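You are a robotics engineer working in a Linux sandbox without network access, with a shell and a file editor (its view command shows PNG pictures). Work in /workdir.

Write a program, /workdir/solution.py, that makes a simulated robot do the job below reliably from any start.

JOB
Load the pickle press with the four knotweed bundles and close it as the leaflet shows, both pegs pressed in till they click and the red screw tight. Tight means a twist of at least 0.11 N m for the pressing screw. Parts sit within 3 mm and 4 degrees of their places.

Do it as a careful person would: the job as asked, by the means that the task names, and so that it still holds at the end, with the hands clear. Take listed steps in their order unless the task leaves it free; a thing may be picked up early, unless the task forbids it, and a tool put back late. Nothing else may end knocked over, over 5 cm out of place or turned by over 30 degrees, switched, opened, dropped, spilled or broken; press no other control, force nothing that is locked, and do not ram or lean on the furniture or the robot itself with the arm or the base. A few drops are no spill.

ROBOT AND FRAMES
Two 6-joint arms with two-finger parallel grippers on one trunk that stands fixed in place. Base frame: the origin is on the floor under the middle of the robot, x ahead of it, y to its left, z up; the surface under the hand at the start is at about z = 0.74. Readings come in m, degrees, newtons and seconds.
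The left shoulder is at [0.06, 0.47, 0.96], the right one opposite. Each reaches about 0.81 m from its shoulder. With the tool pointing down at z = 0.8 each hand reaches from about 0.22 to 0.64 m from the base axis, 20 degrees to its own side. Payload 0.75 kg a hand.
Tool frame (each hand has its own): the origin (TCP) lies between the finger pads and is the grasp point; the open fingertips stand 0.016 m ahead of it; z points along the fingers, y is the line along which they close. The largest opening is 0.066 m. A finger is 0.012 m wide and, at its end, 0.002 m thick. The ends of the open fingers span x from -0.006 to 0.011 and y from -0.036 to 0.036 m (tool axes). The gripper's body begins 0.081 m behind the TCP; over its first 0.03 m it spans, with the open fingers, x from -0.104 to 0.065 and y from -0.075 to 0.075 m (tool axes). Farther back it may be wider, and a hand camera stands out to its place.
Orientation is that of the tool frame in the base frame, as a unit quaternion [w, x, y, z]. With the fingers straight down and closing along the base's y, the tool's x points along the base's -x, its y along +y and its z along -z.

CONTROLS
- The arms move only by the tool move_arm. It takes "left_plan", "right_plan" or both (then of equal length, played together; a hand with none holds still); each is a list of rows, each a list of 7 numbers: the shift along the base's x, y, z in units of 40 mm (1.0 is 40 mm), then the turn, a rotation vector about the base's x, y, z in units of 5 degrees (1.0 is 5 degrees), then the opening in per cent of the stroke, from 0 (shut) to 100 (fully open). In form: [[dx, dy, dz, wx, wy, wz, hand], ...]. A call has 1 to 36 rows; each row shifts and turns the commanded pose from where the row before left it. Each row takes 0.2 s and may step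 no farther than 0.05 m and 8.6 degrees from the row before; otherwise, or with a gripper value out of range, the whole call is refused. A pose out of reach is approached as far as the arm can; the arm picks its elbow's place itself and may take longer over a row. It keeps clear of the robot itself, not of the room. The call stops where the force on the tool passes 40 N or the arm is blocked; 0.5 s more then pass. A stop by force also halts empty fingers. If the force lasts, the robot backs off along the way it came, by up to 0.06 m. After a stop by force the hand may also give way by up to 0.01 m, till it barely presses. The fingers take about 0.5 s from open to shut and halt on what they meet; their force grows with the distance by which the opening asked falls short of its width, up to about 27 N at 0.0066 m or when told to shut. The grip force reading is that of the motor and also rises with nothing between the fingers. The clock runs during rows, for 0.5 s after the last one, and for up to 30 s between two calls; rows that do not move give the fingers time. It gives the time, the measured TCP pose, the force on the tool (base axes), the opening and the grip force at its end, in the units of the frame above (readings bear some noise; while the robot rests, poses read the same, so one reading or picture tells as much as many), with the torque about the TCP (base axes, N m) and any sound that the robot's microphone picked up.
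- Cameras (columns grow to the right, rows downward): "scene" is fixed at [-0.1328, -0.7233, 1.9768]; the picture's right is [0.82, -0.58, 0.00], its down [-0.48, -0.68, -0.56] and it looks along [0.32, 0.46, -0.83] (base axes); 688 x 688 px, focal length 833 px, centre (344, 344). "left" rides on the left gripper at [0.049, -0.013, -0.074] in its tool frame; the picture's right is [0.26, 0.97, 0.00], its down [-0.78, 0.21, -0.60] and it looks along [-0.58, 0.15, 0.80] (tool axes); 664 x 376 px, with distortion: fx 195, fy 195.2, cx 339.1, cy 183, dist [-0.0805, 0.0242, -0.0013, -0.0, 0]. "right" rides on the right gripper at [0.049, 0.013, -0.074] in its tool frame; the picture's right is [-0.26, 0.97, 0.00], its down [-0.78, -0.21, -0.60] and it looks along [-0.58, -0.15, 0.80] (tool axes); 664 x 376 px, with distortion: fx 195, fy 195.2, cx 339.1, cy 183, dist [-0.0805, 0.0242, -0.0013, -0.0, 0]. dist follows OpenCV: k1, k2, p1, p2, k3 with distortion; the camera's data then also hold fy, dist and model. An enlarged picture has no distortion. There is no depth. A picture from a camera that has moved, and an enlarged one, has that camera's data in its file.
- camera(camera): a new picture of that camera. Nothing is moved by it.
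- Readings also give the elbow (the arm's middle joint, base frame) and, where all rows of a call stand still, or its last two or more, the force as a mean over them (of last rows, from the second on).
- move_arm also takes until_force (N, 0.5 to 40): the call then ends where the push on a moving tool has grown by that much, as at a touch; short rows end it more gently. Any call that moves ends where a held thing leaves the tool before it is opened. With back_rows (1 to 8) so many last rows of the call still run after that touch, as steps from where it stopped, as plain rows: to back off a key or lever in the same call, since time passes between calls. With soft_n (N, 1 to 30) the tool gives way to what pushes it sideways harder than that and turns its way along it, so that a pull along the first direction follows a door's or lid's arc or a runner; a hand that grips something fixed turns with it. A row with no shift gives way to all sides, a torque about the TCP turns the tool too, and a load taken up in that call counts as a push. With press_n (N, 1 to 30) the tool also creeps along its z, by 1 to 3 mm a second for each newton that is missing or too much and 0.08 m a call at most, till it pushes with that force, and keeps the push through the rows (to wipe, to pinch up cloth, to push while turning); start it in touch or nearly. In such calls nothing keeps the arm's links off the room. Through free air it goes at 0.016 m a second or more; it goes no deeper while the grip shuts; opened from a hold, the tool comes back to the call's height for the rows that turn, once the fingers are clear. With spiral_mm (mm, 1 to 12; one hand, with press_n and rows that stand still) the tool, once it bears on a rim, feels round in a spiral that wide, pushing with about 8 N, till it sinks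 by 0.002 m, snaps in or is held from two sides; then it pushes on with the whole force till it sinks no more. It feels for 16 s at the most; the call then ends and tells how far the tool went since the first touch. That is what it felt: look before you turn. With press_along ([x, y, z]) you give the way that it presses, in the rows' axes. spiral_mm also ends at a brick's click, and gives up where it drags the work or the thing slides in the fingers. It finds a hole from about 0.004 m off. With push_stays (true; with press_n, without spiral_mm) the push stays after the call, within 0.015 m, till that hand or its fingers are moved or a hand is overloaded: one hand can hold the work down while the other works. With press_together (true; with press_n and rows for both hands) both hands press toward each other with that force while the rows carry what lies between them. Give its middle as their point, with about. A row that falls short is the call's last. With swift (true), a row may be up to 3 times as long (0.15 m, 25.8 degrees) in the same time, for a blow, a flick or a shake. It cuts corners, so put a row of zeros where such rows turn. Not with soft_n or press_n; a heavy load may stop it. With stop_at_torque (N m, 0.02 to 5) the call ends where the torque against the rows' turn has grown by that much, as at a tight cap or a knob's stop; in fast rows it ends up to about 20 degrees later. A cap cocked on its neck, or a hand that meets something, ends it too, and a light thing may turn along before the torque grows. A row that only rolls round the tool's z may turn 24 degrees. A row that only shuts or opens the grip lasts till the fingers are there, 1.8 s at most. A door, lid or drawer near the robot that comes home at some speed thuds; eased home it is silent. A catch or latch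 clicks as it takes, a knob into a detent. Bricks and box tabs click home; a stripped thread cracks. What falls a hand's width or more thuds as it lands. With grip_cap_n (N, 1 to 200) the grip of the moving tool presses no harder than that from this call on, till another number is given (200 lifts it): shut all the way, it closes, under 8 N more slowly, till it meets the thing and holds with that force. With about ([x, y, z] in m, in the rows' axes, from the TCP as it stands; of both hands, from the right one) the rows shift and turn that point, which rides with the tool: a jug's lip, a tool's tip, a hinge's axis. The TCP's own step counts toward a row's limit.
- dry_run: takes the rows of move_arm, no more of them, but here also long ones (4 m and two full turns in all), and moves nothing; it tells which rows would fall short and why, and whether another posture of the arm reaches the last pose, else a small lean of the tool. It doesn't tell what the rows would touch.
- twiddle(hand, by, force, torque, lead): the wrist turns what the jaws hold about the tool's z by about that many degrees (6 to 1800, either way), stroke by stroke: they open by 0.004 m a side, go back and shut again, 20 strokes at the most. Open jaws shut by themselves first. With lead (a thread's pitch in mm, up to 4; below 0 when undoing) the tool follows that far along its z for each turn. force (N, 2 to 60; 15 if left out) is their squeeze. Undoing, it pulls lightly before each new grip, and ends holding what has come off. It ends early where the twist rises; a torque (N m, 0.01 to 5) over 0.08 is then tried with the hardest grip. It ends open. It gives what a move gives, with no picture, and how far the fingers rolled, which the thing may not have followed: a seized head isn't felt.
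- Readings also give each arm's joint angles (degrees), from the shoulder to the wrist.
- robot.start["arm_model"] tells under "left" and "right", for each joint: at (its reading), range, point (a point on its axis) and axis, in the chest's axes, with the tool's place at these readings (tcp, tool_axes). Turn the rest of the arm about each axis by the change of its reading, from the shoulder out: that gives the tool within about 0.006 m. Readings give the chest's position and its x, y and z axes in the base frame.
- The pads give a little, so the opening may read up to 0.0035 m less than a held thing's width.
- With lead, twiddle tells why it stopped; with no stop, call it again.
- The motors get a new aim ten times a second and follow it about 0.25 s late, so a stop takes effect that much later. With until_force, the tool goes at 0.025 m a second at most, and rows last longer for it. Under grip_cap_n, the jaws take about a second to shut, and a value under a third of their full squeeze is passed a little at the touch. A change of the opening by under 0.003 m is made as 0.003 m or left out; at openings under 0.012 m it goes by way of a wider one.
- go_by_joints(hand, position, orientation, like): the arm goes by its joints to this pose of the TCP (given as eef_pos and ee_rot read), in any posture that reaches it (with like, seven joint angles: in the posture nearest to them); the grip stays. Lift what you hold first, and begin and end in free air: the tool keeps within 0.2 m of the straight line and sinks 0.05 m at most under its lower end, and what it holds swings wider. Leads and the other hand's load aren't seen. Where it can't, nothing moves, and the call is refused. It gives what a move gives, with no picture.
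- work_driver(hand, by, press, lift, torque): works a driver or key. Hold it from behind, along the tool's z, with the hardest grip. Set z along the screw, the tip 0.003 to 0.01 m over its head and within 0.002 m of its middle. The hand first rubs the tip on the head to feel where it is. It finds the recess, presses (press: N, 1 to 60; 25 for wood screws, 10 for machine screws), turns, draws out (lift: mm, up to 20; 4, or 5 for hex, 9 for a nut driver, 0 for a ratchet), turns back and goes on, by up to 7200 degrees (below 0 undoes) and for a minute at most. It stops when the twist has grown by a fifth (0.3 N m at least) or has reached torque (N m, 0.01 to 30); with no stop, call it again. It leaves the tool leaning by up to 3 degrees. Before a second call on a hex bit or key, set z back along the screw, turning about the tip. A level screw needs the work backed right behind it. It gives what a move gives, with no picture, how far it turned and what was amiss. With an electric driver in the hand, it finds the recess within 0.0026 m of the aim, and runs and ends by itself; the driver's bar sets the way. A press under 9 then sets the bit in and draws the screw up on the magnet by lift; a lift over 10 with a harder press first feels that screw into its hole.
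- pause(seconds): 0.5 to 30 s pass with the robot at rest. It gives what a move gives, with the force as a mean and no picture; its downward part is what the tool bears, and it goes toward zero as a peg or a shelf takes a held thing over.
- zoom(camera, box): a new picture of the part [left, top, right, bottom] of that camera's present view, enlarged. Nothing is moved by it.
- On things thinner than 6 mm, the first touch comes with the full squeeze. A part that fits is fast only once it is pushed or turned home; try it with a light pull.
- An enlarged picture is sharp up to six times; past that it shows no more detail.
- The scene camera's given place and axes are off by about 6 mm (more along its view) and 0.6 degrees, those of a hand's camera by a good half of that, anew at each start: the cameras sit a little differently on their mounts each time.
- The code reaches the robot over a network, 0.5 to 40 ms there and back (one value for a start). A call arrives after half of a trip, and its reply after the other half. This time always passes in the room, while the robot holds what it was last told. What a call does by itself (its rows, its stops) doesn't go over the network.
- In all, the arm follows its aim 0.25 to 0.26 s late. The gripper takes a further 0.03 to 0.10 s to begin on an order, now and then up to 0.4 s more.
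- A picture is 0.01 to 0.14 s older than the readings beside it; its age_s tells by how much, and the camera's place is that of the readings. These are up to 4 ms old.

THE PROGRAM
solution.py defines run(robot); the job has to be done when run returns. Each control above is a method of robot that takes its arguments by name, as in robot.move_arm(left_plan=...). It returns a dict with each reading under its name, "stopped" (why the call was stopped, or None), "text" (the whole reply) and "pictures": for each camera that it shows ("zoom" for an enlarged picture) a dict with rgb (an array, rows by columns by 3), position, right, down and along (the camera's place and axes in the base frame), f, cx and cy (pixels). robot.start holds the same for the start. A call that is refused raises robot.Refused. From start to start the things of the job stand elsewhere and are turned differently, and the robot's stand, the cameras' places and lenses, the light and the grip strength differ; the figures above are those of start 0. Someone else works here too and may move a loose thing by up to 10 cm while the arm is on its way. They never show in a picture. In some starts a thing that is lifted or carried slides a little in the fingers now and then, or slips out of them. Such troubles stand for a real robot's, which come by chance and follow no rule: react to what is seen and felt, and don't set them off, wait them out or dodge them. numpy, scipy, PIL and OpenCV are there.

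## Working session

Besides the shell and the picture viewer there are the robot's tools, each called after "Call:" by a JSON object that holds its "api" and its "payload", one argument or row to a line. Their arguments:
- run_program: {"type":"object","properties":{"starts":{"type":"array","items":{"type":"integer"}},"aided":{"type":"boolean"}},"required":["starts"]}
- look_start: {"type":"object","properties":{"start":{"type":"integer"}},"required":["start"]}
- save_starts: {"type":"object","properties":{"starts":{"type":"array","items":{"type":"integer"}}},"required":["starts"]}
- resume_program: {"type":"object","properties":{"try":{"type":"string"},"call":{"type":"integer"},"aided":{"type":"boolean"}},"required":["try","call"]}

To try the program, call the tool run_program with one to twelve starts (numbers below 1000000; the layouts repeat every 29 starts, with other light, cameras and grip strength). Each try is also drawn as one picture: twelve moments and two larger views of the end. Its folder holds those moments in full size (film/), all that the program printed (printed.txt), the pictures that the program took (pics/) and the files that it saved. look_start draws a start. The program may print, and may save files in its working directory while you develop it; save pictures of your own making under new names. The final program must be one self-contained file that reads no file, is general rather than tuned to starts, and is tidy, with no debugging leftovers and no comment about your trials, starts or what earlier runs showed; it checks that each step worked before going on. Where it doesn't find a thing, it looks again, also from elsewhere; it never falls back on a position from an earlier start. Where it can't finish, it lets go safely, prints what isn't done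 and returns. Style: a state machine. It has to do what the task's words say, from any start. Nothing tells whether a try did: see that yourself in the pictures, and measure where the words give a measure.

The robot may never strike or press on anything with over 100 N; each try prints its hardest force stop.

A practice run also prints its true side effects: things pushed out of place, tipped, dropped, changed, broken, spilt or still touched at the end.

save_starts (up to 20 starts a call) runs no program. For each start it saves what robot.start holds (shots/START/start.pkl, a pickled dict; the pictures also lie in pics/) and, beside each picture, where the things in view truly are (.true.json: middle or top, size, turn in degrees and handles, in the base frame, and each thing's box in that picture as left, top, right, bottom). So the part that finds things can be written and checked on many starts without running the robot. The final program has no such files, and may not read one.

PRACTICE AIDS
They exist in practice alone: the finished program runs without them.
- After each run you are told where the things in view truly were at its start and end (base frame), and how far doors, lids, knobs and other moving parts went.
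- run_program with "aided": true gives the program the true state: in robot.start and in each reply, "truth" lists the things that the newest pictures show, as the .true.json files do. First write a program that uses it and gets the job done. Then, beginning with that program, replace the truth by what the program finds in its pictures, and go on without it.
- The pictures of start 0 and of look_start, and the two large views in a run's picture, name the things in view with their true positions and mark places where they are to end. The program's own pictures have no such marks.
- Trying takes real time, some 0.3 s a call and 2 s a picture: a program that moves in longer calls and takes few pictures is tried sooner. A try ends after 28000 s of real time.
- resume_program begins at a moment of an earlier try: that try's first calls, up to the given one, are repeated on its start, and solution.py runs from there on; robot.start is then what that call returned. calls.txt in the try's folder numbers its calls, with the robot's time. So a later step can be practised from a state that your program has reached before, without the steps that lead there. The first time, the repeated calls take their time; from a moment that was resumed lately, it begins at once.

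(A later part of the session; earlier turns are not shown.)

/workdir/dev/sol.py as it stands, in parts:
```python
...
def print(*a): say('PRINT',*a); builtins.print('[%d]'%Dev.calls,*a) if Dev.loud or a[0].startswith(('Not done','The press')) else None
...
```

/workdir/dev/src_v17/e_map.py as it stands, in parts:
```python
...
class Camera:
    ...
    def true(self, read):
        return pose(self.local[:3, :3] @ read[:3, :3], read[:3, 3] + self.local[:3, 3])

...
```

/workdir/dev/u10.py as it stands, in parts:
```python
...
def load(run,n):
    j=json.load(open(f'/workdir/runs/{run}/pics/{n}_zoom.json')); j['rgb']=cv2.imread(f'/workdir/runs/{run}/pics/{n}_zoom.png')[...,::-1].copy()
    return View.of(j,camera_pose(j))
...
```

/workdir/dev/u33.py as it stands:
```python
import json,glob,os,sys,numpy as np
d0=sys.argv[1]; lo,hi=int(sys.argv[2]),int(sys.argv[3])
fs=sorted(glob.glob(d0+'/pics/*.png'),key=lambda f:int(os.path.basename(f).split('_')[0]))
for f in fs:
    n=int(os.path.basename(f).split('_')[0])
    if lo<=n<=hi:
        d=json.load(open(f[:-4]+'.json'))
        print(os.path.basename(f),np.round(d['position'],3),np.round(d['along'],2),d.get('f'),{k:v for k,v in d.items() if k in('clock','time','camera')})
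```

```bash
cd /workdir; cat dev/ends.py; cat > dev/e097.txt <<'EOF'
200: tub [0.35, 0.057, 0.773] -5; grid [0.351, 0.058, 0.757] -4; b [0.411, 0.052, 0.762] 176; b [0.291, 0.061, 0.762] -3; b [0.373, 0.056, 0.762] 176; b [0.327, 0.058, 0.762] 175; plate [0.351, 0.057, 0.786] -5; lid [0.351, 0.056, 0.813] 175
203: tub [0.359, 0.051, 0.773] 180; grid [0.358, 0.051, 0.757] 180; b [0.42, 0.051, 0.762] 0; b [0.299, 0.051, 0.762] 0; b [0.38, 0.051, 0.762] -179; b [0.335, 0.051, 0.762] -179; plate [0.358, 0.051, 0.786] 0; lid [0.359, 0.05, 0.813] 180
204: tub [0.347, -0.03, 0.773] -180; grid [0.349, -0.031, 0.757] 1; b [0.408, -0.029, 0.762] -179; b [0.287, -0.03, 0.762] 2; b [0.37, -0.03, 0.762] 0; b [0.324, -0.029, 0.762] -179; plate [0.347, -0.028, 0.786] 0; lid [0.347, -0.029, 0.813] -180
205: tub [0.406, 0.123, 0.773] -167; grid [0.406, 0.123, 0.757] -167; b [0.463, 0.137, 0.762] -165; b [0.348, 0.109, 0.762] 13; b [0.385, 0.118, 0.762] -167; plate [0.405, 0.122, 0.786] 13; lid [0.407, 0.123, 0.813] 13
206: tub [0.462, 0.107, 0.773] 8; grid [0.463, 0.106, 0.757] 7; b [0.52, 0.114, 0.762] 9; b [0.403, 0.099, 0.762] 8; b [0.484, 0.11, 0.762] 7; b [0.44, 0.103, 0.762] 7; plate [0.461, 0.107, 0.786] 6; lid [0.462, 0.106, 0.813] 7
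207: tub [0.372, 0.092, 0.773] 120; grid [0.373, 0.093, 0.757] 120; b [0.361, 0.111, 0.762] -60; b [0.401, 0.04, 0.762] 120; b [0.343, 0.145, 0.762] -59; b [0.383, 0.072, 0.762] 120; plate [0.372, 0.091, 0.786] -61; lid [0.373, 0.091, 0.813] -60
208: tub [0.375, 0.087, 0.773] -95; grid [0.375, 0.087, 0.757] 85; b [0.379, 0.146, 0.762] -96; b [0.369, 0.028, 0.762] 84; b [0.372, 0.064, 0.762] -95; plate [0.375, 0.087, 0.786] 85; lid [0.375, 0.086, 0.813] -96
209: tub [0.399, 0.082, 0.773] 177; grid [0.399, 0.082, 0.757] -3; b [0.46, 0.078, 0.762] 178; b [0.337, 0.085, 0.762] -3; b [0.421, 0.081, 0.762] 178; b [0.376, 0.084, 0.762] 178; plate [0.399, 0.08, 0.786] -3; lid [0.4, 0.082, 0.813] -4
210: tub [0.396, 0.081, 0.773] -3; grid [0.396, 0.081, 0.757] -3; b [0.335, 0.084, 0.762] -3; b [0.457, 0.078, 0.762] 178; b [0.373, 0.081, 0.762] 177; b [0.418, 0.079, 0.762] 178; plate [0.397, 0.081, 0.786] -3; lid [0.396, 0.08, 0.813] -3
211: tub [0.41, 0.043, 0.773] -93; grid [0.409, 0.043, 0.757] 87; b [0.412, 0.103, 0.762] -94; b [0.41, 0.066, 0.762] 87; b [0.406, -0.018, 0.762] -91; b [0.408, 0.021, 0.762] 87; plate [0.411, 0.044, 0.786] -93; lid [0.41, 0.043, 0.813] -93
EOF
python3 dev/ends.py dev/e097.txt; ls runs/097_start205 runs/097_start205/film; for s in 205 208; do ls runs/097_start$s/pics | tail -3; done
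```

```text
import re,sys,numpy as np
txt=open(sys.argv[1]).read()
for line in txt.strip().split('\n'):
    s,rest=line.split(':',1)
    T=[(n.strip(),np.array(eval(p)),float(y)) for n,p,y in re.findall(r'([a-z ]+) \[?(\[[^\]]+\]) (\S+?)(?:;|$)',rest)]
    tub=[t for t in T if t[0]=='tub'][0]; lid=[t for t in T if t[0]=='lid'][0]
    pegs=[t[1] for t in T if t[0]=='peg']
    c,a=tub[1],np.radians(tub[2]); R=np.array([[np.cos(a),np.sin(a)],[-np.sin(a),np.cos(a)]])
    out=[];worst=0;wa=0
    for n,p,y in T:
        l=R@(p-c)[:2]*1000; dy=(y-tub[2]+90)%180-90
        if n=='b':
            x=min((-60,-23,23,60),key=lambda x:abs(x-l[0])); e=l-[x,0]
            out.append('B%+d(%.1f %.1f %+d)'%(x,*e,dy)); worst=max(worst,np.hypot(*e)); wa=max(wa,abs(dy))
        elif n in('grid','plate','lid'):
            out.append('%s(%.1f %.1f %+d)'%(n,*l,dy)); worst=max(worst,np.hypot(*l)); wa=max(wa,abs(dy))
    print(s,'worst %.1f mm %d deg'%(worst,wa),' '.join(out))
200 worst 1.5 mm 2 deg grid(0.9 1.1 +1) B+60(1.2 0.3 +1) B-60(0.9 -1.2 +2) B+23(-0.0 1.0 +1) B-23(0.0 -1.0 +0) plate(1.0 0.1 +0) lid(1.1 -0.9 +0)
203 worst 2.0 mm 1 deg grid(1.0 0.0 +0) B-60(-1.0 -0.0 +0) B+60(0.0 0.0 +0) B-23(2.0 -0.0 +1) B+23(1.0 0.0 +1) plate(1.0 0.0 +0) lid(-0.0 1.0 +0)
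204 worst 2.2 mm 2 deg grid(-2.0 1.0 +1) B-60(-1.0 -1.0 +1) B+60(0.0 -0.0 +2) B-23(-0.0 0.0 +0) B+23(-0.0 -1.0 +1) plate(-0.0 -2.0 +0) lid(-0.0 -1.0 +0)
205 worst 1.5 mm 2 deg grid(0.0 0.0 +0) B-60(1.3 -0.8 +2) B+60(-0.3 0.6 +0) B+23(-1.4 0.1 +0) plate(1.2 0.7 +0) lid(-1.0 0.2 +0)
206 worst 2.0 mm 2 deg grid(0.9 -1.1 -1) B+60(-1.6 -1.1 +1) B-60(0.5 0.3 +0) B+23(-0.8 -0.1 -1) B-23(0.7 -0.9 -1) plate(-1.0 0.1 -2) lid(-0.1 -1.0 -1)
207 worst 1.4 mm 1 deg grid(0.4 -1.4 +0) B+23(-1.0 0.0 +0) B-60(0.5 0.9 +0) B+60(0.4 -1.4 +1) B-23(0.2 0.5 +0) plate(-0.9 0.5 -1) lid(-1.4 -0.4 +0)
208 worst 1.5 mm 1 deg grid(0.0 0.0 +0) B-60(0.9 -1.2 -1) B+60(-0.7 -0.8 -1) B+23(0.2 -1.0 +0) plate(0.0 0.0 +0) lid(1.0 0.1 -1)
209 worst 2.1 mm 1 deg grid(0.0 0.0 +0) B-60(-1.1 0.8 +1) B+60(2.1 0.2 +0) B-23(1.0 -0.2 +1) B+23(0.1 -0.8 +1) plate(-0.1 2.0 +0) lid(-1.0 -0.1 -1)
210 worst 1.3 mm 1 deg grid(0.0 0.0 +0) B-60(-1.1 -0.2 +0) B+60(1.1 0.2 +1) B-23(0.0 -1.2 +0) B+23(-0.9 -0.8 +1) plate(1.0 0.1 +0) lid(0.1 -1.0 +0)
211 worst 1.4 mm 2 deg grid(0.1 -1.0 +0) B-60(-0.0 -1.1 -1) B-23(0.0 -1.2 +0) B+60(1.1 -0.8 +2) B+23(-0.9 -0.8 +0) plate(-1.1 0.9 +0) lid(0.0 0.0 +0)
runs/097_start205:
calls.txt
film
film.png
pics
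printed.txt
solution.py

runs/097_start205/film:
00_0s.png
01_44s.png
02_90s.png
03_160s.png
04_232s.png
05_326s.png
06_456s.png
07_627s.png
08_866s.png
09_1019s.png
10_1193s.png
11_1372s.png
988_zoom.png
989_zoom.json
989_zoom.png
989_zoom.png
991_zoom.json
991_zoom.png
```

View /workdir/runs/097_start205/film.png

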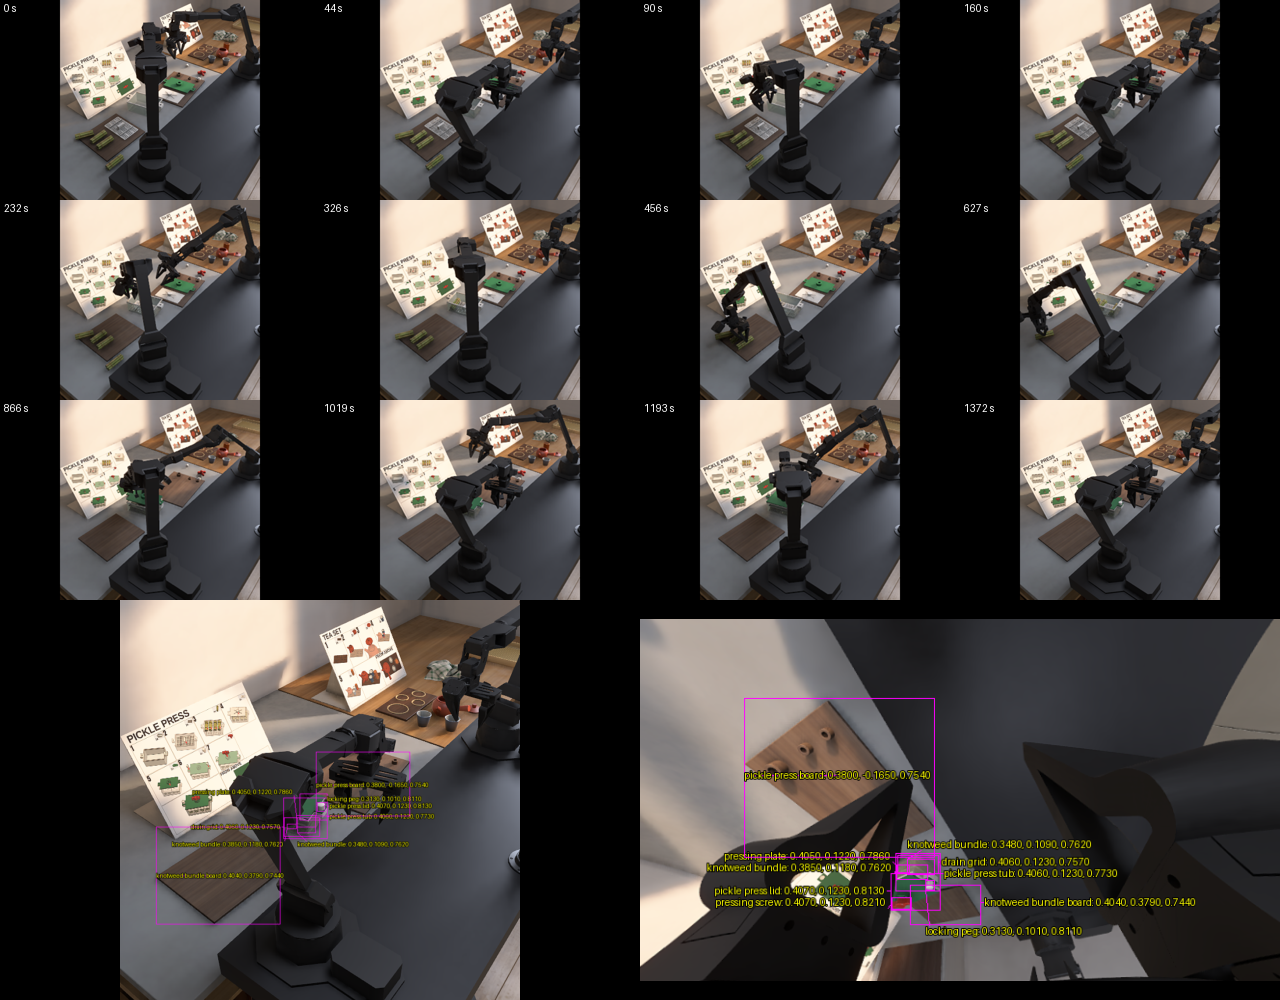

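View /workdir/runs/097_start208/film.png

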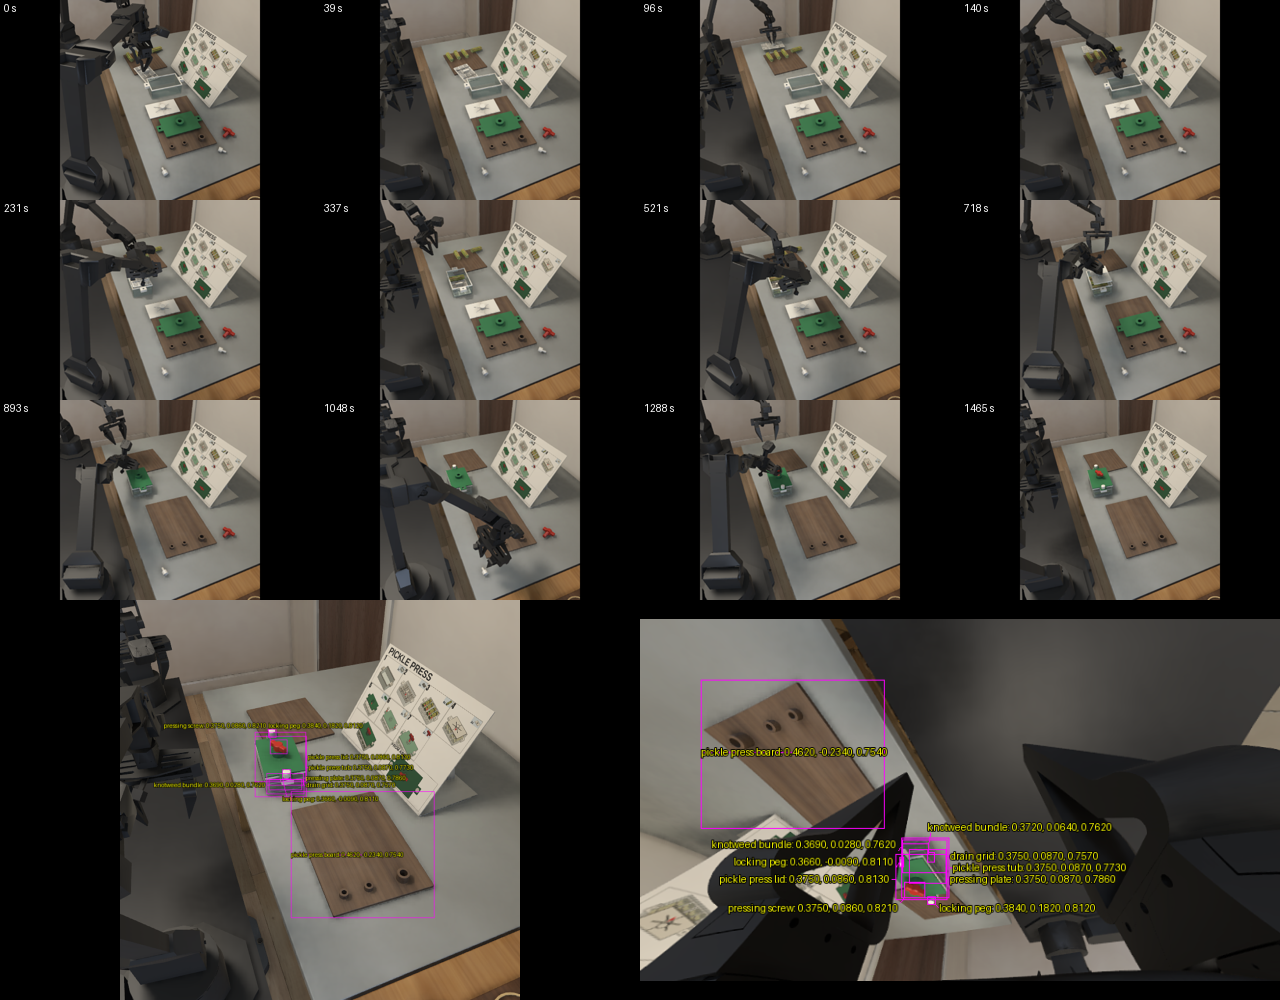

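```bash
cd /workdir; cmp solution.py dev/final_v10.py && echo same; for s in 205 208; do tail -2 runs/097_start$s/calls.txt | cut -c1-160; done; cat > dev/check_end.py <<'EOF'
import os
def run(robot):
    n=int(os.getcwd().split('start')[-1]); x,y={205:(0.406,0.123),208:(0.375,0.087)}[n]
    seen=set()
    for dx,dy,z in((-0.16,0.10,0.90),(-0.13,0.17,0.88),(-0.14,0.02,0.92),(-0.02,0.2,0.9)):
        try: robot.go_by_joints(hand='left',position=[x+dx,y+dy,z],orientation=[0,0,1,0])
        except robot.Refused as e: print('refused',str(e)[:80]); continue
        for cam in('left','scene'):
            t=robot.camera(camera=cam).get('truth')
            for th in t or []:
                s=str(th)
                if 'bundle' in s and 'board' not in s:
                    seen.add(str({k:v for k,v in th.items() if k not in('box','size','handles')})[:200] if isinstance(th,dict) else s[:200])
    print('\n'.join(sorted(seen)))
EOF
cp dev/check_end.py solution.py
```

```text
same
1018 1368.4 s move_arm
1019 1372.3 s move_arm
1064 1460.8 s move_arm
1065 1465.3 s move_arm
```

Call:
{"api": "resume_program", "payload": {
  "try": "097_start205",
  "call": 1019,
  "aided": true
}}

```text
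start 205: the program ran to its end; ended at 1378 s after 12 calls; force stops 0; side effects: none; picture: runs/098_start205/film.png
truly, at the start (base frame, m): pickle press tub middle [0.407, 0.12, 0.773], turned -167.0 degrees; drain grid middle [0.401, 0.317, 0.761], turned -3.0 degrees; knotweed bundle middle [0.265, 0.496, 0.754], turned -4.0 degrees; knotweed bundle middle [0.381, 0.446, 0.762], turned -5.0 degrees; knotweed bundle middle [0.434, 0.439, 0.762], turned -2.0 degrees; knotweed bundle middle [0.499, 0.471, 0.762], turned -31.0 degrees; pressing plate middle [0.368, -0.062, 0.758], turned 6.0 degrees; pickle press lid middle [0.381, -0.181, 0.761], turned 6.0 degrees; locking peg middle [0.324, -0.315, 0.758], turned 15.0 degrees; locking peg middle [0.483, -0.433, 0.75], turned -67.0 degrees; pressing screw middle [0.337, -0.394, 0.753], turned 48.0 degrees; pickle press board middle [0.379, -0.165, 0.754], turned -84.0 degrees; knotweed bundle board middle [0.404, 0.379, 0.744], turned -93.0 degrees; pickle press leaflet middle [0.682, 0.163, 0.873], turned -92.0 degrees
truly, at the end (base frame, m): pickle press tub middle [0.406, 0.123, 0.773], turned -167.0 degrees; drain grid middle [0.406, 0.123, 0.757], turned -167.0 degrees; knotweed bundle middle [0.463, 0.137, 0.762], turned -165.0 degrees; knotweed bundle middle [0.348, 0.109, 0.762], turned 13.0 degrees; knotweed bundle middle [0.427, 0.127, 0.762], turned 13.0 degrees; knotweed bundle middle [0.385, 0.118, 0.762], turned -167.0 degrees; pressing plate middle [0.405, 0.122, 0.786], turned 13.0 degrees; pickle press lid middle [0.407, 0.123, 0.813], turned 13.0 degrees; locking peg middle [0.313, 0.101, 0.811], turned -67.0 degrees; pressing screw middle [0.407, 0.123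, 0.821], turned -176.0 degrees; knotweed bundle board middle [0.404, 0.379, 0.744], turned -93.0 degrees; pickle press leaflet middle [0.682, 0.163, 0.873], turned -92.0 degrees; pickle press board middle [0.38, -0.165, 0.754], turned -84.0 degrees
{'name': 'knotweed bundle', 'centre': [0.348, 0.109, 0.762], 'yaw': 13.0, 'tilt': 0, 'foot_top_z': [0.748, 0.775]}
{'name': 'knotweed bundle', 'centre': [0.385, 0.118, 0.762], 'yaw': -167.0, 'tilt': 0, 'foot_top_z': [0.748, 0.775]}
{'name': 'knotweed bundle', 'centre': [0.427, 0.127, 0.762], 'yaw': 13.0, 'tilt': 0, 'foot_top_z': [0.748, 0.775]}
{'name': 'knotweed bundle', 'centre': [0.463, 0.137, 0.762], 'yaw': -165.0, 'tilt': 123, 'foot_top_z': [0.742, 0.782]}
```

Call:
{"api": "resume_program", "payload": {
  "try": "097_start208",
  "call": 1065,
  "aided": true
}}

```text
start 208: the program ran to its end; ended at 1471 s after 12 calls; force stops 0; side effects: none; picture: runs/099_start208/film.png
truly, at the start (base frame, m): pickle press tub middle [0.488, 0.009, 0.773], turned -4.0 degrees; drain grid middle [0.446, 0.193, 0.76], turned 101.0 degrees; knotweed bundle middle [0.396, 0.39, 0.762], turned 5.0 degrees; knotweed bundle middle [0.45, 0.397, 0.762], turned 1.0 degrees; knotweed bundle middle [0.504, 0.396, 0.762], turned 4.0 degrees; knotweed bundle middle [0.598, 0.422, 0.76], turned -70.0 degrees; pressing plate middle [0.425, -0.126, 0.758], turned 177.0 degrees; pickle press lid middle [0.46, -0.25, 0.761], turned -3.0 degrees; locking peg middle [0.565, -0.44, 0.75], turned -51.0 degrees; locking peg middle [0.308, -0.437, 0.75], turned 96.0 degrees; pressing screw middle [0.632, -0.376, 0.753], turned 113.0 degrees; pickle press board middle [0.461, -0.234, 0.754], turned -93.0 degrees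; knotweed bundle board middle [0.48, 0.334, 0.744], turned -87.0 degrees; pickle press leaflet middle [0.729, 0.012, 0.873], turned -86.0 degrees
truly, at the end (base frame, m): pickle press tub middle [0.375, 0.087, 0.773], turned -95.0 degrees; drain grid middle [0.375, 0.087, 0.757], turned 85.0 degrees; knotweed bundle middle [0.379, 0.146, 0.762], turned -96.0 degrees; knotweed bundle middle [0.369, 0.028, 0.762], turned 84.0 degrees; knotweed bundle middle [0.372, 0.064, 0.762], turned -95.0 degrees; pressing plate middle [0.375, 0.087, 0.786], turned 85.0 degrees; pickle press lid middle [0.375, 0.086, 0.813], turned -96.0 degrees; locking peg middle [0.384, 0.182, 0.812], turned -144.0 degrees; locking peg middle [0.366, -0.009, 0.811], turned -94.0 degrees; pressing screw middle [0.375, 0.086, 0.821], turned 115.0 degrees; knotweed bundle board middle [0.48, 0.334, 0.744], turned -87.0 degrees; pickle press board middle [0.462, -0.234, 0.754], turned -93.0 degrees
{'name': 'knotweed bundle', 'centre': [0.369, 0.028, 0.762], 'yaw': 84.0, 'tilt': 57, 'foot_top_z': [0.742, 0.782]}
{'name': 'knotweed bundle', 'centre': [0.372, 0.064, 0.762], 'yaw': -95.0, 'tilt': 0, 'foot_top_z': [0.748, 0.775]}
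{'name': 'knotweed bundle', 'centre': [0.376, 0.11, 0.762], 'yaw': 85.0, 'tilt': 0, 'foot_top_z': [0.748, 0.775]}
{'name': 'knotweed bundle', 'centre': [0.379, 0.146, 0.762], 'yaw': -96.0, 'tilt': 0, 'foot_top_z': [0.748, 0.775]}
```

```bash
cd /workdir; cp dev/final_v10.py solution.py; cmp solution.py runs/097_start211/solution.py && echo "solution.py is the tested final build"
```

```text
solution.py is the tested final build
```

```bash
cd /workdir; grep -n "BUNDLE = \|def bundle\|STALK" -A14 src/b_shapes.py | head -60; python3 - <<'EOF'
import json,glob,collections
c=collections.Counter()
for f in glob.glob('/workdir/shots/*/pics/*scene*.true.json'):
    t=json.load(open(f)); t=t if isinstance(t,list) else t.get('things',t)
    for th in t:
        if th['name']=='knotweed bundle': c[(th.get('tilt'),th['centre'][2],tuple(th['size']))]+=1
for k,v in sorted(c.items(),key=str): print(k,v)
EOF
```

```text
7:WHITE, GREEN, RED, STALK, WOOD = np.array(
8-    [(1 / 3, 1 / 3, 1 / 3), (-1, 1, 0), (0.5, -0.5, 0), (0.1, 0.7, -0.8), (0.7, -0.5, -0.7)])
9-
10-
11-def block(x, y, z):
12-    """Corners of a box. A single number stands for the range from minus to plus that."""
13-    x, y, z = [(-side, side) if np.isscalar(side) else side for side in (x, y, z)]
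14-    return np.array([[a, b, c] for a in x for b in y for c in z]) * MM
15-
16-
17-def ring(radius, z, x=0.0, y=0.0, corners=36):
18-    angle = np.arange(corners) * 2 * np.pi / corners
19-    return np.column_stack([x + radius * np.cos(angle), y + radius * np.sin(angle),
20-                            np.full(corners, z)]) * MM
21-
--
143:BUNDLE = Shape([STALK, GREEN, 0.4 * WHITE], stalks(), marks=ties(), ink=GREEN, rest=shift(z=13.66),
144-               grain=0.55, fair=0.75, ragged=0.045)
145-PEG = Shape([WHITE, GREEN, -0.4 * WHITE],
146-            [bevelled_rod(10.05, (-7.5, 7.5), 0.6), bevelled_rod(4.45, (-23.3, -6), 1.1)],
147-            rest=shift(z=10) @ spin(X, 90), period=360, grain=0.25, fair=0.75, glance=[3 * WHITE, -1.5 * WHITE])
148-SCREW = Shape(RED, [bevelled_rod(12.8, (-9, 9), 0.6), rounded((28, 7, 7.9), 3.8) + 0.6 * MM * UP,
149-                    bevelled_rod(7.2, (-39.6, -7), 1.3)],
150-              rest=shift(z=13) @ spin(X, 90), period=360, grain=0.4, fair=0.8)
151-BUNDLE_BOARD = Shape(WOOD, [block(125, 110, (0, 8))], grain=0.8, fair=0.8)
152-SOCKETS = ((-82, 9.5, 4.8, 23), (-26, 9.5, 4.8, 23), (57, 14, 8.3, 28))
153-PRESS_BOARD = Shape(WOOD, [block(160, 115, (0, 8))], [ring(bore, top, 123, y) for y, _, bore, top in SOCKETS],
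154-                    period=360, unseen=[rod(radius, (8, top), 123, y) for y, radius, _, top in SOCKETS],
155-                    grain=0.8, fair=0.8)
156-BOARDS = (BUNDLE_BOARD, PRESS_BOARD)
157-LEAFLET = Shape(WHITE, [block(210, (0, 303), (-2, 0))], rest=spin(X, 61), period=360,
(0, 0.754, (0.03, 0.088, 0.027)) 30
(0, 0.762, (0.03, 0.088, 0.027)) 104
(10, 0.759, (0.03, 0.088, 0.027)) 1
(11, 0.761, (0.03, 0.088, 0.027)) 2
(123, 0.754, (0.03, 0.088, 0.027)) 4
(57, 0.754, (0.03, 0.088, 0.027)) 2
(6, 0.758, (0.03, 0.088, 0.027)) 4
(7, 0.759, (0.03, 0.088, 0.027)) 2
(8, 0.759, (0.03, 0.088, 0.027)) 6
(8, 0.76, (0.03, 0.088, 0.027)) 4
(9, 0.76, (0.03, 0.088, 0.027)) 1
```

```bash
cd /workdir; cat runs/097_start207/printed.txt | head -12; python3 dev/u33.py runs/097_start207 150 620 | awk '{print}' | awk 'NR%1==0' | cut -c1-70 | awk '{printf "%s | ", $0; if (NR%2==0) print ""}' | head -130
```

```text
Trying to lay the four bundles on the grid: the bundle does not sit in its place
Trying to lay the four bundles on the grid: the tub is not to be seen
Trying to lay the four bundles on the grid: the tub is not where it was
Trying to lay the four bundles on the grid: no hand can straighten the bundle
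Trying to lay the four bundles on the grid: no hand can straighten the bundle
Trying to lay the four bundles on the grid: no hand can straighten the bundle
Trying to lay the four bundles on the grid: no hand can straighten the bundle
Trying to lay the four bundles on the grid: no hand can straighten the bundle
Trying to put the lid on: the lid did not sink into the tub
The press is loaded and closed, both pegs have clicked and the screw is tight.
151_zoom.png [0.406 0.195 0.908] [-0.12  0.7  -0.7 ] 336.4 {} | 154_zoom.png [0.4   0.203 0.866] [-0.12  0.7  -0.7 ] 249.7 {} | 
162_zoom.png [0.399 0.207 0.841] [-0.11  0.7  -0.7 ] 191.7 {} | 166_zoom.png [0.397 0.21  0.864] [-0.12  0.71 -0.7 ] 191.6 {} | 
168_zoom.png [ 0.166 -0.074  0.938] [ 0.79  0.59 -0.16] 445.6 {} | 174_zoom.png [0.321 0.136 0.918] [ 0.13 -0.7  -0.7 ] 191.7 {} | 
175_zoom.png [ 0.167 -0.072  0.939] [ 0.79  0.59 -0.15] 448.9 {} | 176_zoom.png [ 0.167 -0.072  0.939] [ 0.79  0.59 -0.15] 439.9 {} | 
177_zoom.png [ 0.167 -0.072  0.939] [ 0.79  0.59 -0.15] 513.2 {} | 178_zoom.png [0.321 0.137 0.917] [ 0.13 -0.7  -0.7 ] 205.3 {} | 
183_zoom.png [0.326 0.134 0.908] [ 0.14 -0.7  -0.7 ] 191.7 {} | 184_zoom.png [ 0.167 -0.071  0.939] [ 0.79  0.59 -0.15] 451.4 {} | 
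185_zoom.png [ 0.167 -0.071  0.939] [ 0.79  0.59 -0.15] 508.8 {} | 186_zoom.png [0.326 0.134 0.908] [ 0.14 -0.7  -0.7 ] 191.4 {} | 
194_zoom.png [0.324 0.135 0.883] [ 0.14 -0.71 -0.69] 191.7 {} | 198_zoom.png [0.325 0.135 0.845] [ 0.15 -0.7  -0.69] 191.7 {} | 
199_zoom.png [ 0.167 -0.071  0.938] [ 0.79  0.59 -0.15] 451.4 {} | 200_zoom.png [ 0.167 -0.071  0.938] [ 0.79  0.59 -0.15] 519.9 {} | 
201_zoom.png [0.324 0.135 0.845] [ 0.15 -0.7  -0.69] 191.1 {} | 203_zoom.png [0.326 0.135 0.838] [ 0.14 -0.71 -0.69] 191.7 {} | 
204_zoom.png [ 0.167 -0.071  0.938] [ 0.79  0.59 -0.15] 451.4 {} | 205_zoom.png [ 0.167 -0.071  0.938] [ 0.79  0.59 -0.15] 531.9 {} | 
206_zoom.png [0.326 0.135 0.838] [ 0.14 -0.71 -0.69] 191.1 {} | 211_zoom.png [0.325 0.145 0.948] [ 0.13 -0.7  -0.7 ] 271.6 {} | 
212_zoom.png [0.325 0.144 0.948] [ 0.13 -0.7  -0.7 ] 388.9 {} | 213_zoom.png [0.325 0.144 0.948] [ 0.13 -0.7  -0.7 ] 393.1 {} | 
214_zoom.png [ 0.167 -0.071  0.938] [ 0.79  0.59 -0.15] 451.4 {} | 215_zoom.png [ 0.167 -0.071  0.938] [ 0.79  0.59 -0.15] 535.7 {} | 
216_zoom.png [ 0.167 -0.071  0.938] [ 0.79  0.59 -0.15] 535.7 {} | 221_zoom.png [0.436 0.341 0.897] [-0.41  0.6  -0.68] 360.0 {} | 
222_zoom.png [0.436 0.341 0.897] [-0.41  0.6  -0.68] 422.1 {} | 225_zoom.png [0.415 0.345 0.862] [-0.4   0.6  -0.69] 332.6 {} | 
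233_zoom.png [0.403 0.345 0.837] [-0.39  0.6  -0.69] 274.5 {} | 236_zoom.png [0.401 0.346 0.86 ] [-0.41  0.6  -0.69] 273.6 {} | 
239_zoom.png [ 0.478 -0.115  0.952] [-0.41  0.89 -0.19] 450.9 {} | 242_zoom.png [0.338 0.165 1.032] [ 0.53 -0.58 -0.62] 367.2 {} | 
247_zoom.png [0.339 0.122 0.904] [ 0.53 -0.58 -0.62] 274.6 {} | 248_zoom.png [ 0.478 -0.114  0.952] [-0.41  0.89 -0.19] 542.1 {} | 
249_zoom.png [ 0.478 -0.114  0.952] [-0.41  0.89 -0.19] 659.7 {} | 250_zoom.png [ 0.478 -0.114  0.952] [-0.41  0.89 -0.19] 781.9 {} | 
251_zoom.png [ 0.478 -0.114  0.952] [-0.41  0.89 -0.19] 841.2 {} | 252_zoom.png [0.339 0.123 0.904] [ 0.52 -0.58 -0.62] 236.0 {} | 
253_zoom.png [0.339 0.123 0.904] [ 0.52 -0.58 -0.62] 335.9 {} | 257_zoom.png [0.345 0.122 0.898] [ 0.49 -0.59 -0.65] 278.2 {} | 
258_zoom.png [ 0.478 -0.114  0.951] [-0.42  0.89 -0.18] 544.5 {} | 259_zoom.png [ 0.478 -0.114  0.951] [-0.42  0.89 -0.18] 659.7 {} | 
260_zoom.png [ 0.478 -0.114  0.951] [-0.42  0.89 -0.18] 806.1 {} | 261_zoom.png [0.345 0.122 0.898] [ 0.49 -0.59 -0.65] 229.8 {} | 
262_zoom.png [0.345 0.122 0.898] [ 0.49 -0.59 -0.65] 328.8 {} | 266_zoom.png [0.346 0.121 0.855] [ 0.48 -0.59 -0.66] 279.3 {} | 
267_zoom.png [ 0.478 -0.113  0.951] [-0.42  0.89 -0.18] 542.1 {} | 269_zoom.png [ 0.478 -0.113  0.951] [-0.42  0.89 -0.18] 659.7 {} | 
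270_zoom.png [ 0.478 -0.113  0.951] [-0.42  0.89 -0.18] 701.4 {} | 271_zoom.png [0.346 0.121 0.855] [ 0.48 -0.58 -0.66] 183.9 {} | 
272_zoom.png [0.346 0.122 0.855] [ 0.48 -0.58 -0.66] 247.8 {} | 275_zoom.png [0.347 0.121 0.847] [ 0.48 -0.59 -0.65] 279.3 {} | 
276_zoom.png [ 0.478 -0.114  0.95 ] [-0.42  0.89 -0.18] 542.1 {} | 277_zoom.png [ 0.478 -0.114  0.95 ] [-0.42  0.89 -0.18] 654.0 {} | 
278_zoom.png [ 0.478 -0.114  0.95 ] [-0.42  0.89 -0.18] 677.5 {} | 279_zoom.png [0.347 0.12  0.847] [ 0.48 -0.59 -0.65] 184.1 {} | 
280_zoom.png [0.347 0.12  0.847] [ 0.48 -0.59 -0.65] 232.6 {} | 282_zoom.png [0.348 0.125 0.846] [ 0.46 -0.6  -0.65] 282.7 {} | 
283_zoom.png [ 0.478 -0.114  0.95 ] [-0.42  0.89 -0.18] 542.1 {} | 284_zoom.png [ 0.478 -0.114  0.95 ] [-0.42  0.89 -0.18] 654.0 {} | 
285_zoom.png [ 0.478 -0.114  0.95 ] [-0.42  0.89 -0.18] 691.5 {} | 286_zoom.png [0.348 0.125 0.846] [ 0.46 -0.6  -0.65] 184.2 {} | 
287_zoom.png [0.348 0.125 0.846] [ 0.46 -0.6  -0.65] 235.9 {} | 292_zoom.png [0.347 0.122 0.848] [ 0.46 -0.58 -0.67] 281.7 {} | 
293_zoom.png [ 0.478 -0.113  0.95 ] [-0.42  0.89 -0.18] 539.7 {} | 294_zoom.png [ 0.478 -0.113  0.95 ] [-0.42  0.89 -0.18] 654.0 {} | 
295_zoom.png [ 0.478 -0.113  0.95 ] [-0.42  0.89 -0.18] 684.7 {} | 296_zoom.png [0.347 0.122 0.847] [ 0.46 -0.58 -0.67] 184.2 {} | 
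297_zoom.png [0.347 0.122 0.847] [ 0.46 -0.58 -0.67] 237.6 {} | 301_zoom.png [0.281 0.082 0.913] [ 0.45 -0.58 -0.68] 218.4 {} | 
302_zoom.png [0.281 0.082 0.913] [ 0.45 -0.58 -0.68] 306.5 {} | 303_zoom.png [0.281 0.081 0.913] [ 0.45 -0.58 -0.68] 471.9 {} | 
304_zoom.png [ 0.478 -0.113  0.949] [-0.42  0.89 -0.18] 539.7 {} | 305_zoom.png [ 0.478 -0.113  0.949] [-0.42  0.89 -0.18] 654.0 {} | 
306_zoom.png [ 0.478 -0.113  0.949] [-0.42  0.89 -0.18] 688.7 {} | 312_zoom.png [0.488 0.339 0.9  ] [-0.44  0.58 -0.68] 354.9 {} | 
313_zoom.png [0.488 0.339 0.9  ] [-0.44  0.58 -0.68] 427.9 {} | 316_zoom.png [0.475 0.342 0.86 ] [-0.45  0.59 -0.67] 336.0 {} | 
322_zoom.png [0.463 0.342 0.836] [-0.44  0.59 -0.68] 279.2 {} | 325_zoom.png [0.462 0.341 0.857] [-0.44  0.59 -0.68] 278.2 {} | 
327_zoom.png [0.114 0.007 0.98 ] [ 0.9   0.29 -0.32] 407.2 {} | 329_zoom.png [ 0.328 -0.011  1.032] [-0.5   0.59 -0.63] 368.1 {} | 
333_zoom.png [0.331 0.03  0.904] [-0.5   0.57 -0.65] 279.4 {} | 334_zoom.png [0.114 0.008 0.98 ] [ 0.9   0.29 -0.32] 413.1 {} | 
335_zoom.png [0.114 0.008 0.98 ] [ 0.9   0.29 -0.32] 538.5 {} | 337_zoom.png [0.114 0.008 0.98 ] [ 0.9   0.29 -0.32] 935.7 {} | 
338_zoom.png [0.331 0.03  0.904] [-0.5   0.57 -0.65] 233.5 {} | 339_zoom.png [0.331 0.03  0.904] [-0.5   0.57 -0.65] 333.7 {} | 
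343_zoom.png [0.328 0.03  0.85 ] [-0.48  0.58 -0.66] 280.8 {} | 344_zoom.png [0.114 0.009 0.98 ] [ 0.9   0.29 -0.32] 413.2 {} | 
345_zoom.png [0.114 0.009 0.98 ] [ 0.9   0.29 -0.32] 538.5 {} | 346_zoom.png [0.114 0.009 0.98 ] [ 0.9   0.29 -0.32] 961.8 {} | 
347_zoom.png [0.328 0.03  0.85 ] [-0.49  0.58 -0.66] 183.9 {} | 348_zoom.png [0.328 0.031 0.85 ] [-0.49  0.58 -0.65] 230.7 {} | 
351_zoom.png [0.329 0.031 0.842] [-0.48  0.58 -0.65] 281.9 {} | 352_zoom.png [0.114 0.009 0.98 ] [ 0.9   0.29 -0.32] 413.2 {} | 
353_zoom.png [0.114 0.009 0.98 ] [ 0.9   0.29 -0.32] 534.6 {} | 354_zoom.png [0.114 0.009 0.98 ] [ 0.9   0.29 -0.32] 959.5 {} | 
355_zoom.png [0.329 0.031 0.842] [-0.48  0.58 -0.65] 184.1 {} | 356_zoom.png [0.329 0.031 0.842] [-0.48  0.58 -0.66] 219.7 {} | 
360_zoom.png [0.35  0.032 0.946] [-0.49  0.59 -0.64] 298.9 {} | 361_zoom.png [0.35  0.032 0.946] [-0.49  0.59 -0.64] 470.3 {} | 
362_zoom.png [0.114 0.009 0.98 ] [ 0.9   0.29 -0.32] 413.1 {} | 363_zoom.png [0.114 0.009 0.98 ] [ 0.9   0.29 -0.32] 966.2 {} | 
369_zoom.png [0.555 0.48  0.902] [-0.45 -0.48 -0.75] 350.3 {} | 370_zoom.png [0.555 0.48  0.902] [-0.45 -0.48 -0.75] 425.1 {} | 
373_zoom.png [0.553 0.476 0.865] [-0.48 -0.47 -0.74] 336.9 {} | 381_zoom.png [0.549 0.476 0.839] [-0.49 -0.47 -0.74] 279.2 {} | 
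384_zoom.png [0.545 0.476 0.858] [-0.5  -0.46 -0.73] 276.8 {} | 386_zoom.png [0.133 0.01  0.945] [ 0.96  0.28 -0.1 ] 477.6 {} | 
389_zoom.png [0.371 0.03  0.93 ] [-0.14  0.58 -0.8 ] 247.6 {} | 394_zoom.png [0.371 0.032 0.918] [-0.13  0.58 -0.81] 272.1 {} | 
395_zoom.png [0.133 0.012 0.946] [ 0.95  0.28 -0.1 ] 484.2 {} | 396_zoom.png [0.133 0.012 0.946] [ 0.95  0.28 -0.1 ] 1139.4 {} | 
397_zoom.png [0.371 0.032 0.918] [-0.13  0.58 -0.81] 226.7 {} | 401_zoom.png [0.372 0.033 0.874] [-0.13  0.57 -0.81] 270.9 {} | 
402_zoom.png [0.133 0.012 0.946] [ 0.95  0.28 -0.1 ] 480.8 {} | 403_zoom.png [0.133 0.012 0.946] [ 0.95  0.28 -0.1 ] 1115.2 {} | 
404_zoom.png [0.372 0.033 0.874] [-0.13  0.57 -0.81] 191.2 {} | 406_zoom.png [0.371 0.033 0.868] [-0.13  0.56 -0.82] 271.1 {} | 
407_zoom.png [0.132 0.012 0.945] [ 0.95  0.28 -0.1 ] 480.8 {} | 408_zoom.png [0.132 0.012 0.945] [ 0.95  0.28 -0.1 ] 1093.2 {} | 
409_zoom.png [0.37  0.033 0.868] [-0.13  0.56 -0.82] 191.1 {} | 413_zoom.png [0.371 0.034 0.907] [-0.14  0.57 -0.81] 203.5 {} | 
414_zoom.png [0.372 0.034 0.907] [-0.14  0.57 -0.81] 385.2 {} | 415_zoom.png [0.133 0.012 0.945] [ 0.95  0.28 -0.1 ] 480.8 {} | 
416_zoom.png [0.133 0.012 0.945] [ 0.95  0.28 -0.1 ] 1094.6 {} | 420_zoom.png [0.264 0.159 1.018] [ 0.53 -0.48 -0.7 ] 343.7 {} | 
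421_zoom.png [0.264 0.159 1.018] [ 0.53 -0.48 -0.7 ] 831.9 {} | 422_zoom.png [0.264 0.159 1.018] [ 0.53 -0.48 -0.7 ] 342.2 {} | 
423_zoom.png [0.264 0.159 1.018] [ 0.53 -0.48 -0.7 ] 852.3 {} | 426_zoom.png [0.369 0.04  0.917] [-0.12  0.57 -0.81] 380.8 {} | 
429_zoom.png [0.367 0.001 0.876] [-0.11  0.58 -0.81] 426.4 {} | 435_zoom.png [0.368 0.003 0.849] [-0.11  0.57 -0.81] 372.2 {} | 
438_zoom.png [0.367 0.005 0.856] [-0.12  0.57 -0.81] 372.1 {} | 440_zoom.png [0.13  0.01  0.909] [ 0.95  0.29 -0.12] 417.6 {} | 
441_zoom.png [0.367 0.005 0.857] [-0.12  0.57 -0.81] 372.1 {} | 442_zoom.png [0.13  0.01  0.909] [ 0.95  0.29 -0.12] 422.5 {} | 
443_zoom.png [0.13  0.011 0.909] [ 0.95  0.29 -0.12] 1109.2 {} | 444_zoom.png [0.367 0.005 0.857] [-0.12  0.57 -0.81] 191.0 {} | 
449_zoom.png [0.35  0.155 0.869] [ 0.17 -0.57 -0.8 ] 374.4 {} | 450_zoom.png [0.129 0.012 0.909] [ 0.95  0.29 -0.11] 422.5 {} | 
451_zoom.png [0.129 0.013 0.909] [ 0.95  0.29 -0.11] 881.2 {} | 453_zoom.png [0.129 0.013 0.909] [ 0.95  0.29 -0.11] 1142.8 {} | 
454_zoom.png [0.35  0.154 0.869] [ 0.18 -0.58 -0.8 ] 202.5 {} | 458_zoom.png [0.336 0.309 0.941] [ 0.12 -0.57 -0.81] 356.4 {} | 
460_zoom.png [ 0.17  -0.058  0.947] [ 0.8   0.59 -0.13] 474.9 {} | 461_zoom.png [ 0.17  -0.058  0.947] [ 0.8   0.59 -0.13] 366.3 {} | 
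462_zoom.png [ 0.17  -0.058  0.947] [ 0.8   0.59 -0.13] 366.0 {} | 463_zoom.png [ 0.17  -0.058  0.947] [ 0.8   0.59 -0.13] 363.6 {} | 
464_zoom.png [ 0.17  -0.058  0.947] [ 0.8   0.59 -0.13] 363.0 {} | 465_zoom.png [ 0.17  -0.058  0.947] [ 0.8   0.59 -0.13] 184.3 {} | 
466_zoom.png [ 0.17  -0.058  0.947] [ 0.8   0.59 -0.13] 485.2 {} | 469_zoom.png [ 0.262 -0.054  1.03 ] [ 0.5   0.68 -0.53] 421.9 {} | 
470_zoom.png [ 0.262 -0.053  1.03 ] [ 0.5   0.68 -0.53] 529.2 {} | 471_zoom.png [ 0.262 -0.053  1.03 ] [ 0.5   0.68 -0.53] 818.0 {} | 
472_zoom.png [ 0.262 -0.053  1.031] [ 0.5   0.68 -0.53] 529.2 {} | 473_zoom.png [ 0.262 -0.053  1.031] [ 0.5   0.68 -0.53] 642.9 {} | 
474_zoom.png [ 0.262 -0.053  1.031] [ 0.5   0.68 -0.53] 956.3 {} | 477_zoom.png [ 0.283 -0.032  0.99 ] [ 0.53  0.67 -0.53] 390.9 {} | 
478_zoom.png [ 0.283 -0.032  0.99 ] [ 0.53  0.67 -0.53] 426.8 {} | 479_zoom.png [ 0.283 -0.032  0.99 ] [ 0.53  0.67 -0.53] 527.8 {} | 
480_zoom.png [ 0.283 -0.031  0.99 ] [ 0.53  0.67 -0.53] 803.0 {} | 483_zoom.png [0.238 0.113 0.875] [ 0.17 -0.46 -0.87] 353.1 {} | 
486_zoom.png [0.239 0.113 0.862] [ 0.17 -0.46 -0.87] 354.9 {} | 497_zoom.png [0.213 0.056 0.994] [ 0.81  0.25 -0.53] 395.2 {} | 
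498_zoom.png [0.213 0.056 0.995] [ 0.81  0.25 -0.53] 742.1 {} | 499_zoom.png [0.213 0.056 0.995] [ 0.81  0.25 -0.53] 459.3 {} | 
500_zoom.png [0.213 0.056 0.995] [ 0.81  0.25 -0.53] 754.9 {} | 503_zoom.png [0.314 0.138 1.091] [ 0.47 -0.32 -0.82] 350.3 {} | 
504_zoom.png [0.314 0.138 1.091] [ 0.47 -0.32 -0.82] 1139.6 {} | 505_zoom.png [0.314 0.138 1.091] [ 0.47 -0.32 -0.82] 355.8 {} | 
506_zoom.png [0.314 0.138 1.091] [ 0.47 -0.32 -0.82] 1138.1 {} | 510_zoom.png [0.338 0.135 1.001] [ 0.34 -0.46 -0.82] 310.2 {} | 
511_zoom.png [0.338 0.135 1.001] [ 0.34 -0.46 -0.82] 1150.7 {} | 512_zoom.png [0.338 0.135 1.001] [ 0.34 -0.46 -0.82] 319.5 {} | 
513_zoom.png [0.338 0.135 1.001] [ 0.34 -0.46 -0.82] 1151.1 {} | 516_zoom.png [0.333 0.145 1.041] [ 0.33 -0.47 -0.82] 330.4 {} | 
517_zoom.png [0.333 0.145 1.041] [ 0.33 -0.47 -0.82] 1150.1 {} | 518_zoom.png [0.334 0.145 1.041] [ 0.33 -0.47 -0.82] 340.8 {} | 
519_zoom.png [0.334 0.145 1.041] [ 0.33 -0.47 -0.82] 1161.0 {} | 523_zoom.png [ 0.223 -0.009  1.03 ] [ 0.73  0.46 -0.5 ] 472.4 {} | 
524_zoom.png [ 0.223 -0.009  1.03 ] [ 0.73  0.46 -0.5 ] 547.2 {} | 525_zoom.png [ 0.223 -0.009  1.03 ] [ 0.73  0.46 -0.5 ] 670.4 {} | 
526_zoom.png [ 0.223 -0.009  1.03 ] [ 0.73  0.46 -0.5 ] 813.2 {} | 528_zoom.png [ 0.222 -0.009  1.029] [ 0.73  0.46 -0.5 ] 503.9 {} | 
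529_zoom.png [ 0.222 -0.009  1.029] [ 0.73  0.46 -0.5 ] 800.7 {} | 530_zoom.png [ 0.222 -0.009  1.029] [ 0.73  0.46 -0.5 ] 547.4 {} | 
531_zoom.png [ 0.222 -0.009  1.029] [ 0.73  0.46 -0.5 ] 818.8 {} | 534_zoom.png [ 0.266 -0.054  1.029] [ 0.53  0.67 -0.52] 414.5 {} | 
535_zoom.png [ 0.266 -0.054  1.029] [ 0.53  0.67 -0.52] 751.5 {} | 536_zoom.png [ 0.266 -0.054  1.029] [ 0.53  0.67 -0.52] 515.4 {} | 
537_zoom.png [ 0.266 -0.054  1.029] [ 0.53  0.67 -0.52] 776.8 {} | 542_zoom.png [0.349 0.075 0.95 ] [ 0.51  0.03 -0.86] 398.1 {} | 
543_zoom.png [0.349 0.075 0.95 ] [ 0.51  0.03 -0.86] 520.3 {} | 546_zoom.png [0.352 0.054 0.882] [ 0.52  0.07 -0.85] 349.2 {} | 
552_zoom.png [0.355 0.04  0.855] [ 0.52  0.07 -0.85] 278.4 {} | 555_zoom.png [0.354 0.041 0.861] [ 0.52  0.08 -0.85] 280.9 {} | 
557_zoom.png [0.197 0.009 0.883] [ 0.97  0.21 -0.1 ] 283.6 {} | 558_zoom.png [0.354 0.041 0.862] [ 0.52  0.07 -0.85] 283.6 {} | 
559_zoom.png [0.197 0.01  0.883] [ 0.97  0.21 -0.1 ] 291.9 {} | 560_zoom.png [0.197 0.01  0.883] [ 0.97  0.21 -0.1 ] 457.9 {} | 
561_zoom.png [0.197 0.01  0.883] [ 0.97  0.21 -0.1 ] 736.9 {} | 562_zoom.png [0.354 0.041 0.863] [ 0.52  0.07 -0.85] 182.8 {} | 
563_zoom.png [0.354 0.041 0.863] [ 0.52  0.07 -0.85] 196.2 {} | 566_zoom.png [0.35  0.056 0.859] [ 0.59 -0.01 -0.81] 280.0 {} | 
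567_zoom.png [0.197 0.011 0.883] [ 0.97  0.21 -0.1 ] 292.5 {} | 568_zoom.png [0.197 0.011 0.883] [ 0.97  0.21 -0.1 ] 461.4 {} | 
569_zoom.png [0.197 0.011 0.883] [ 0.97  0.21 -0.1 ] 781.9 {} | 570_zoom.png [0.35  0.056 0.859] [ 0.58 -0.01 -0.81] 182.5 {} | 
571_zoom.png [0.35  0.056 0.858] [ 0.58 -0.01 -0.81] 182.4 {} | 575_zoom.png [0.35  0.056 0.86 ] [ 0.59  0.   -0.81] 280.0 {} | 
576_zoom.png [0.197 0.011 0.883] [ 0.97  0.21 -0.1 ] 291.9 {} | 577_zoom.png [0.197 0.012 0.883] [ 0.97  0.21 -0.1 ] 461.6 {} | 
578_zoom.png [0.198 0.012 0.883] [ 0.97  0.21 -0.1 ] 772.5 {} | 580_zoom.png [0.349 0.057 0.859] [ 0.59  0.   -0.81] 182.7 {} | 
581_zoom.png [0.349 0.057 0.859] [ 0.59  0.   -0.81] 182.4 {} | 585_zoom.png [0.349 0.054 0.859] [ 0.6  0.  -0.8] 279.8 {} | 
586_zoom.png [0.198 0.012 0.883] [ 0.97  0.21 -0.1 ] 291.1 {} | 587_zoom.png [0.198 0.012 0.883] [ 0.97  0.21 -0.1 ] 461.6 {} | 
588_zoom.png [0.198 0.012 0.883] [ 0.97  0.21 -0.1 ] 772.5 {} | 589_zoom.png [0.349 0.054 0.858] [ 0.6  0.  -0.8] 182.5 {} | 
590_zoom.png [0.349 0.054 0.858] [ 0.59  0.   -0.8 ] 182.4 {} | 594_zoom.png [0.343 0.074 0.929] [ 0.58  0.02 -0.81] 205.2 {} | 
595_zoom.png [0.343 0.074 0.929] [ 0.58  0.01 -0.81] 470.8 {} | 596_zoom.png [0.198 0.012 0.883] [ 0.97  0.21 -0.1 ] 291.1 {} | 
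597_zoom.png [0.198 0.012 0.883] [ 0.97  0.21 -0.1 ] 741.4 {} | 601_zoom.png [0.241 0.099 0.91 ] [ 0.16 -0.57 -0.81] 358.3 {} | 
602_zoom.png [0.241 0.099 0.91 ] [ 0.16 -0.57 -0.81] 427.9 {} | 605_zoom.png [0.24  0.097 0.868] [ 0.15 -0.58 -0.8 ] 340.8 {} | 
611_zoom.png [0.241 0.099 0.837] [ 0.14 -0.58 -0.8 ] 275.3 {} | 614_zoom.png [0.24  0.101 0.86 ] [ 0.14 -0.58 -0.81] 273.1 {} | 
616_zoom.png [ 0.482 -0.109  0.958] [-0.42  0.88 -0.21] 443.0 {} | 618_zoom.png [0.415 0.104 0.966] [-0.4  -0.38 -0.83] 296.6 {} | 
```

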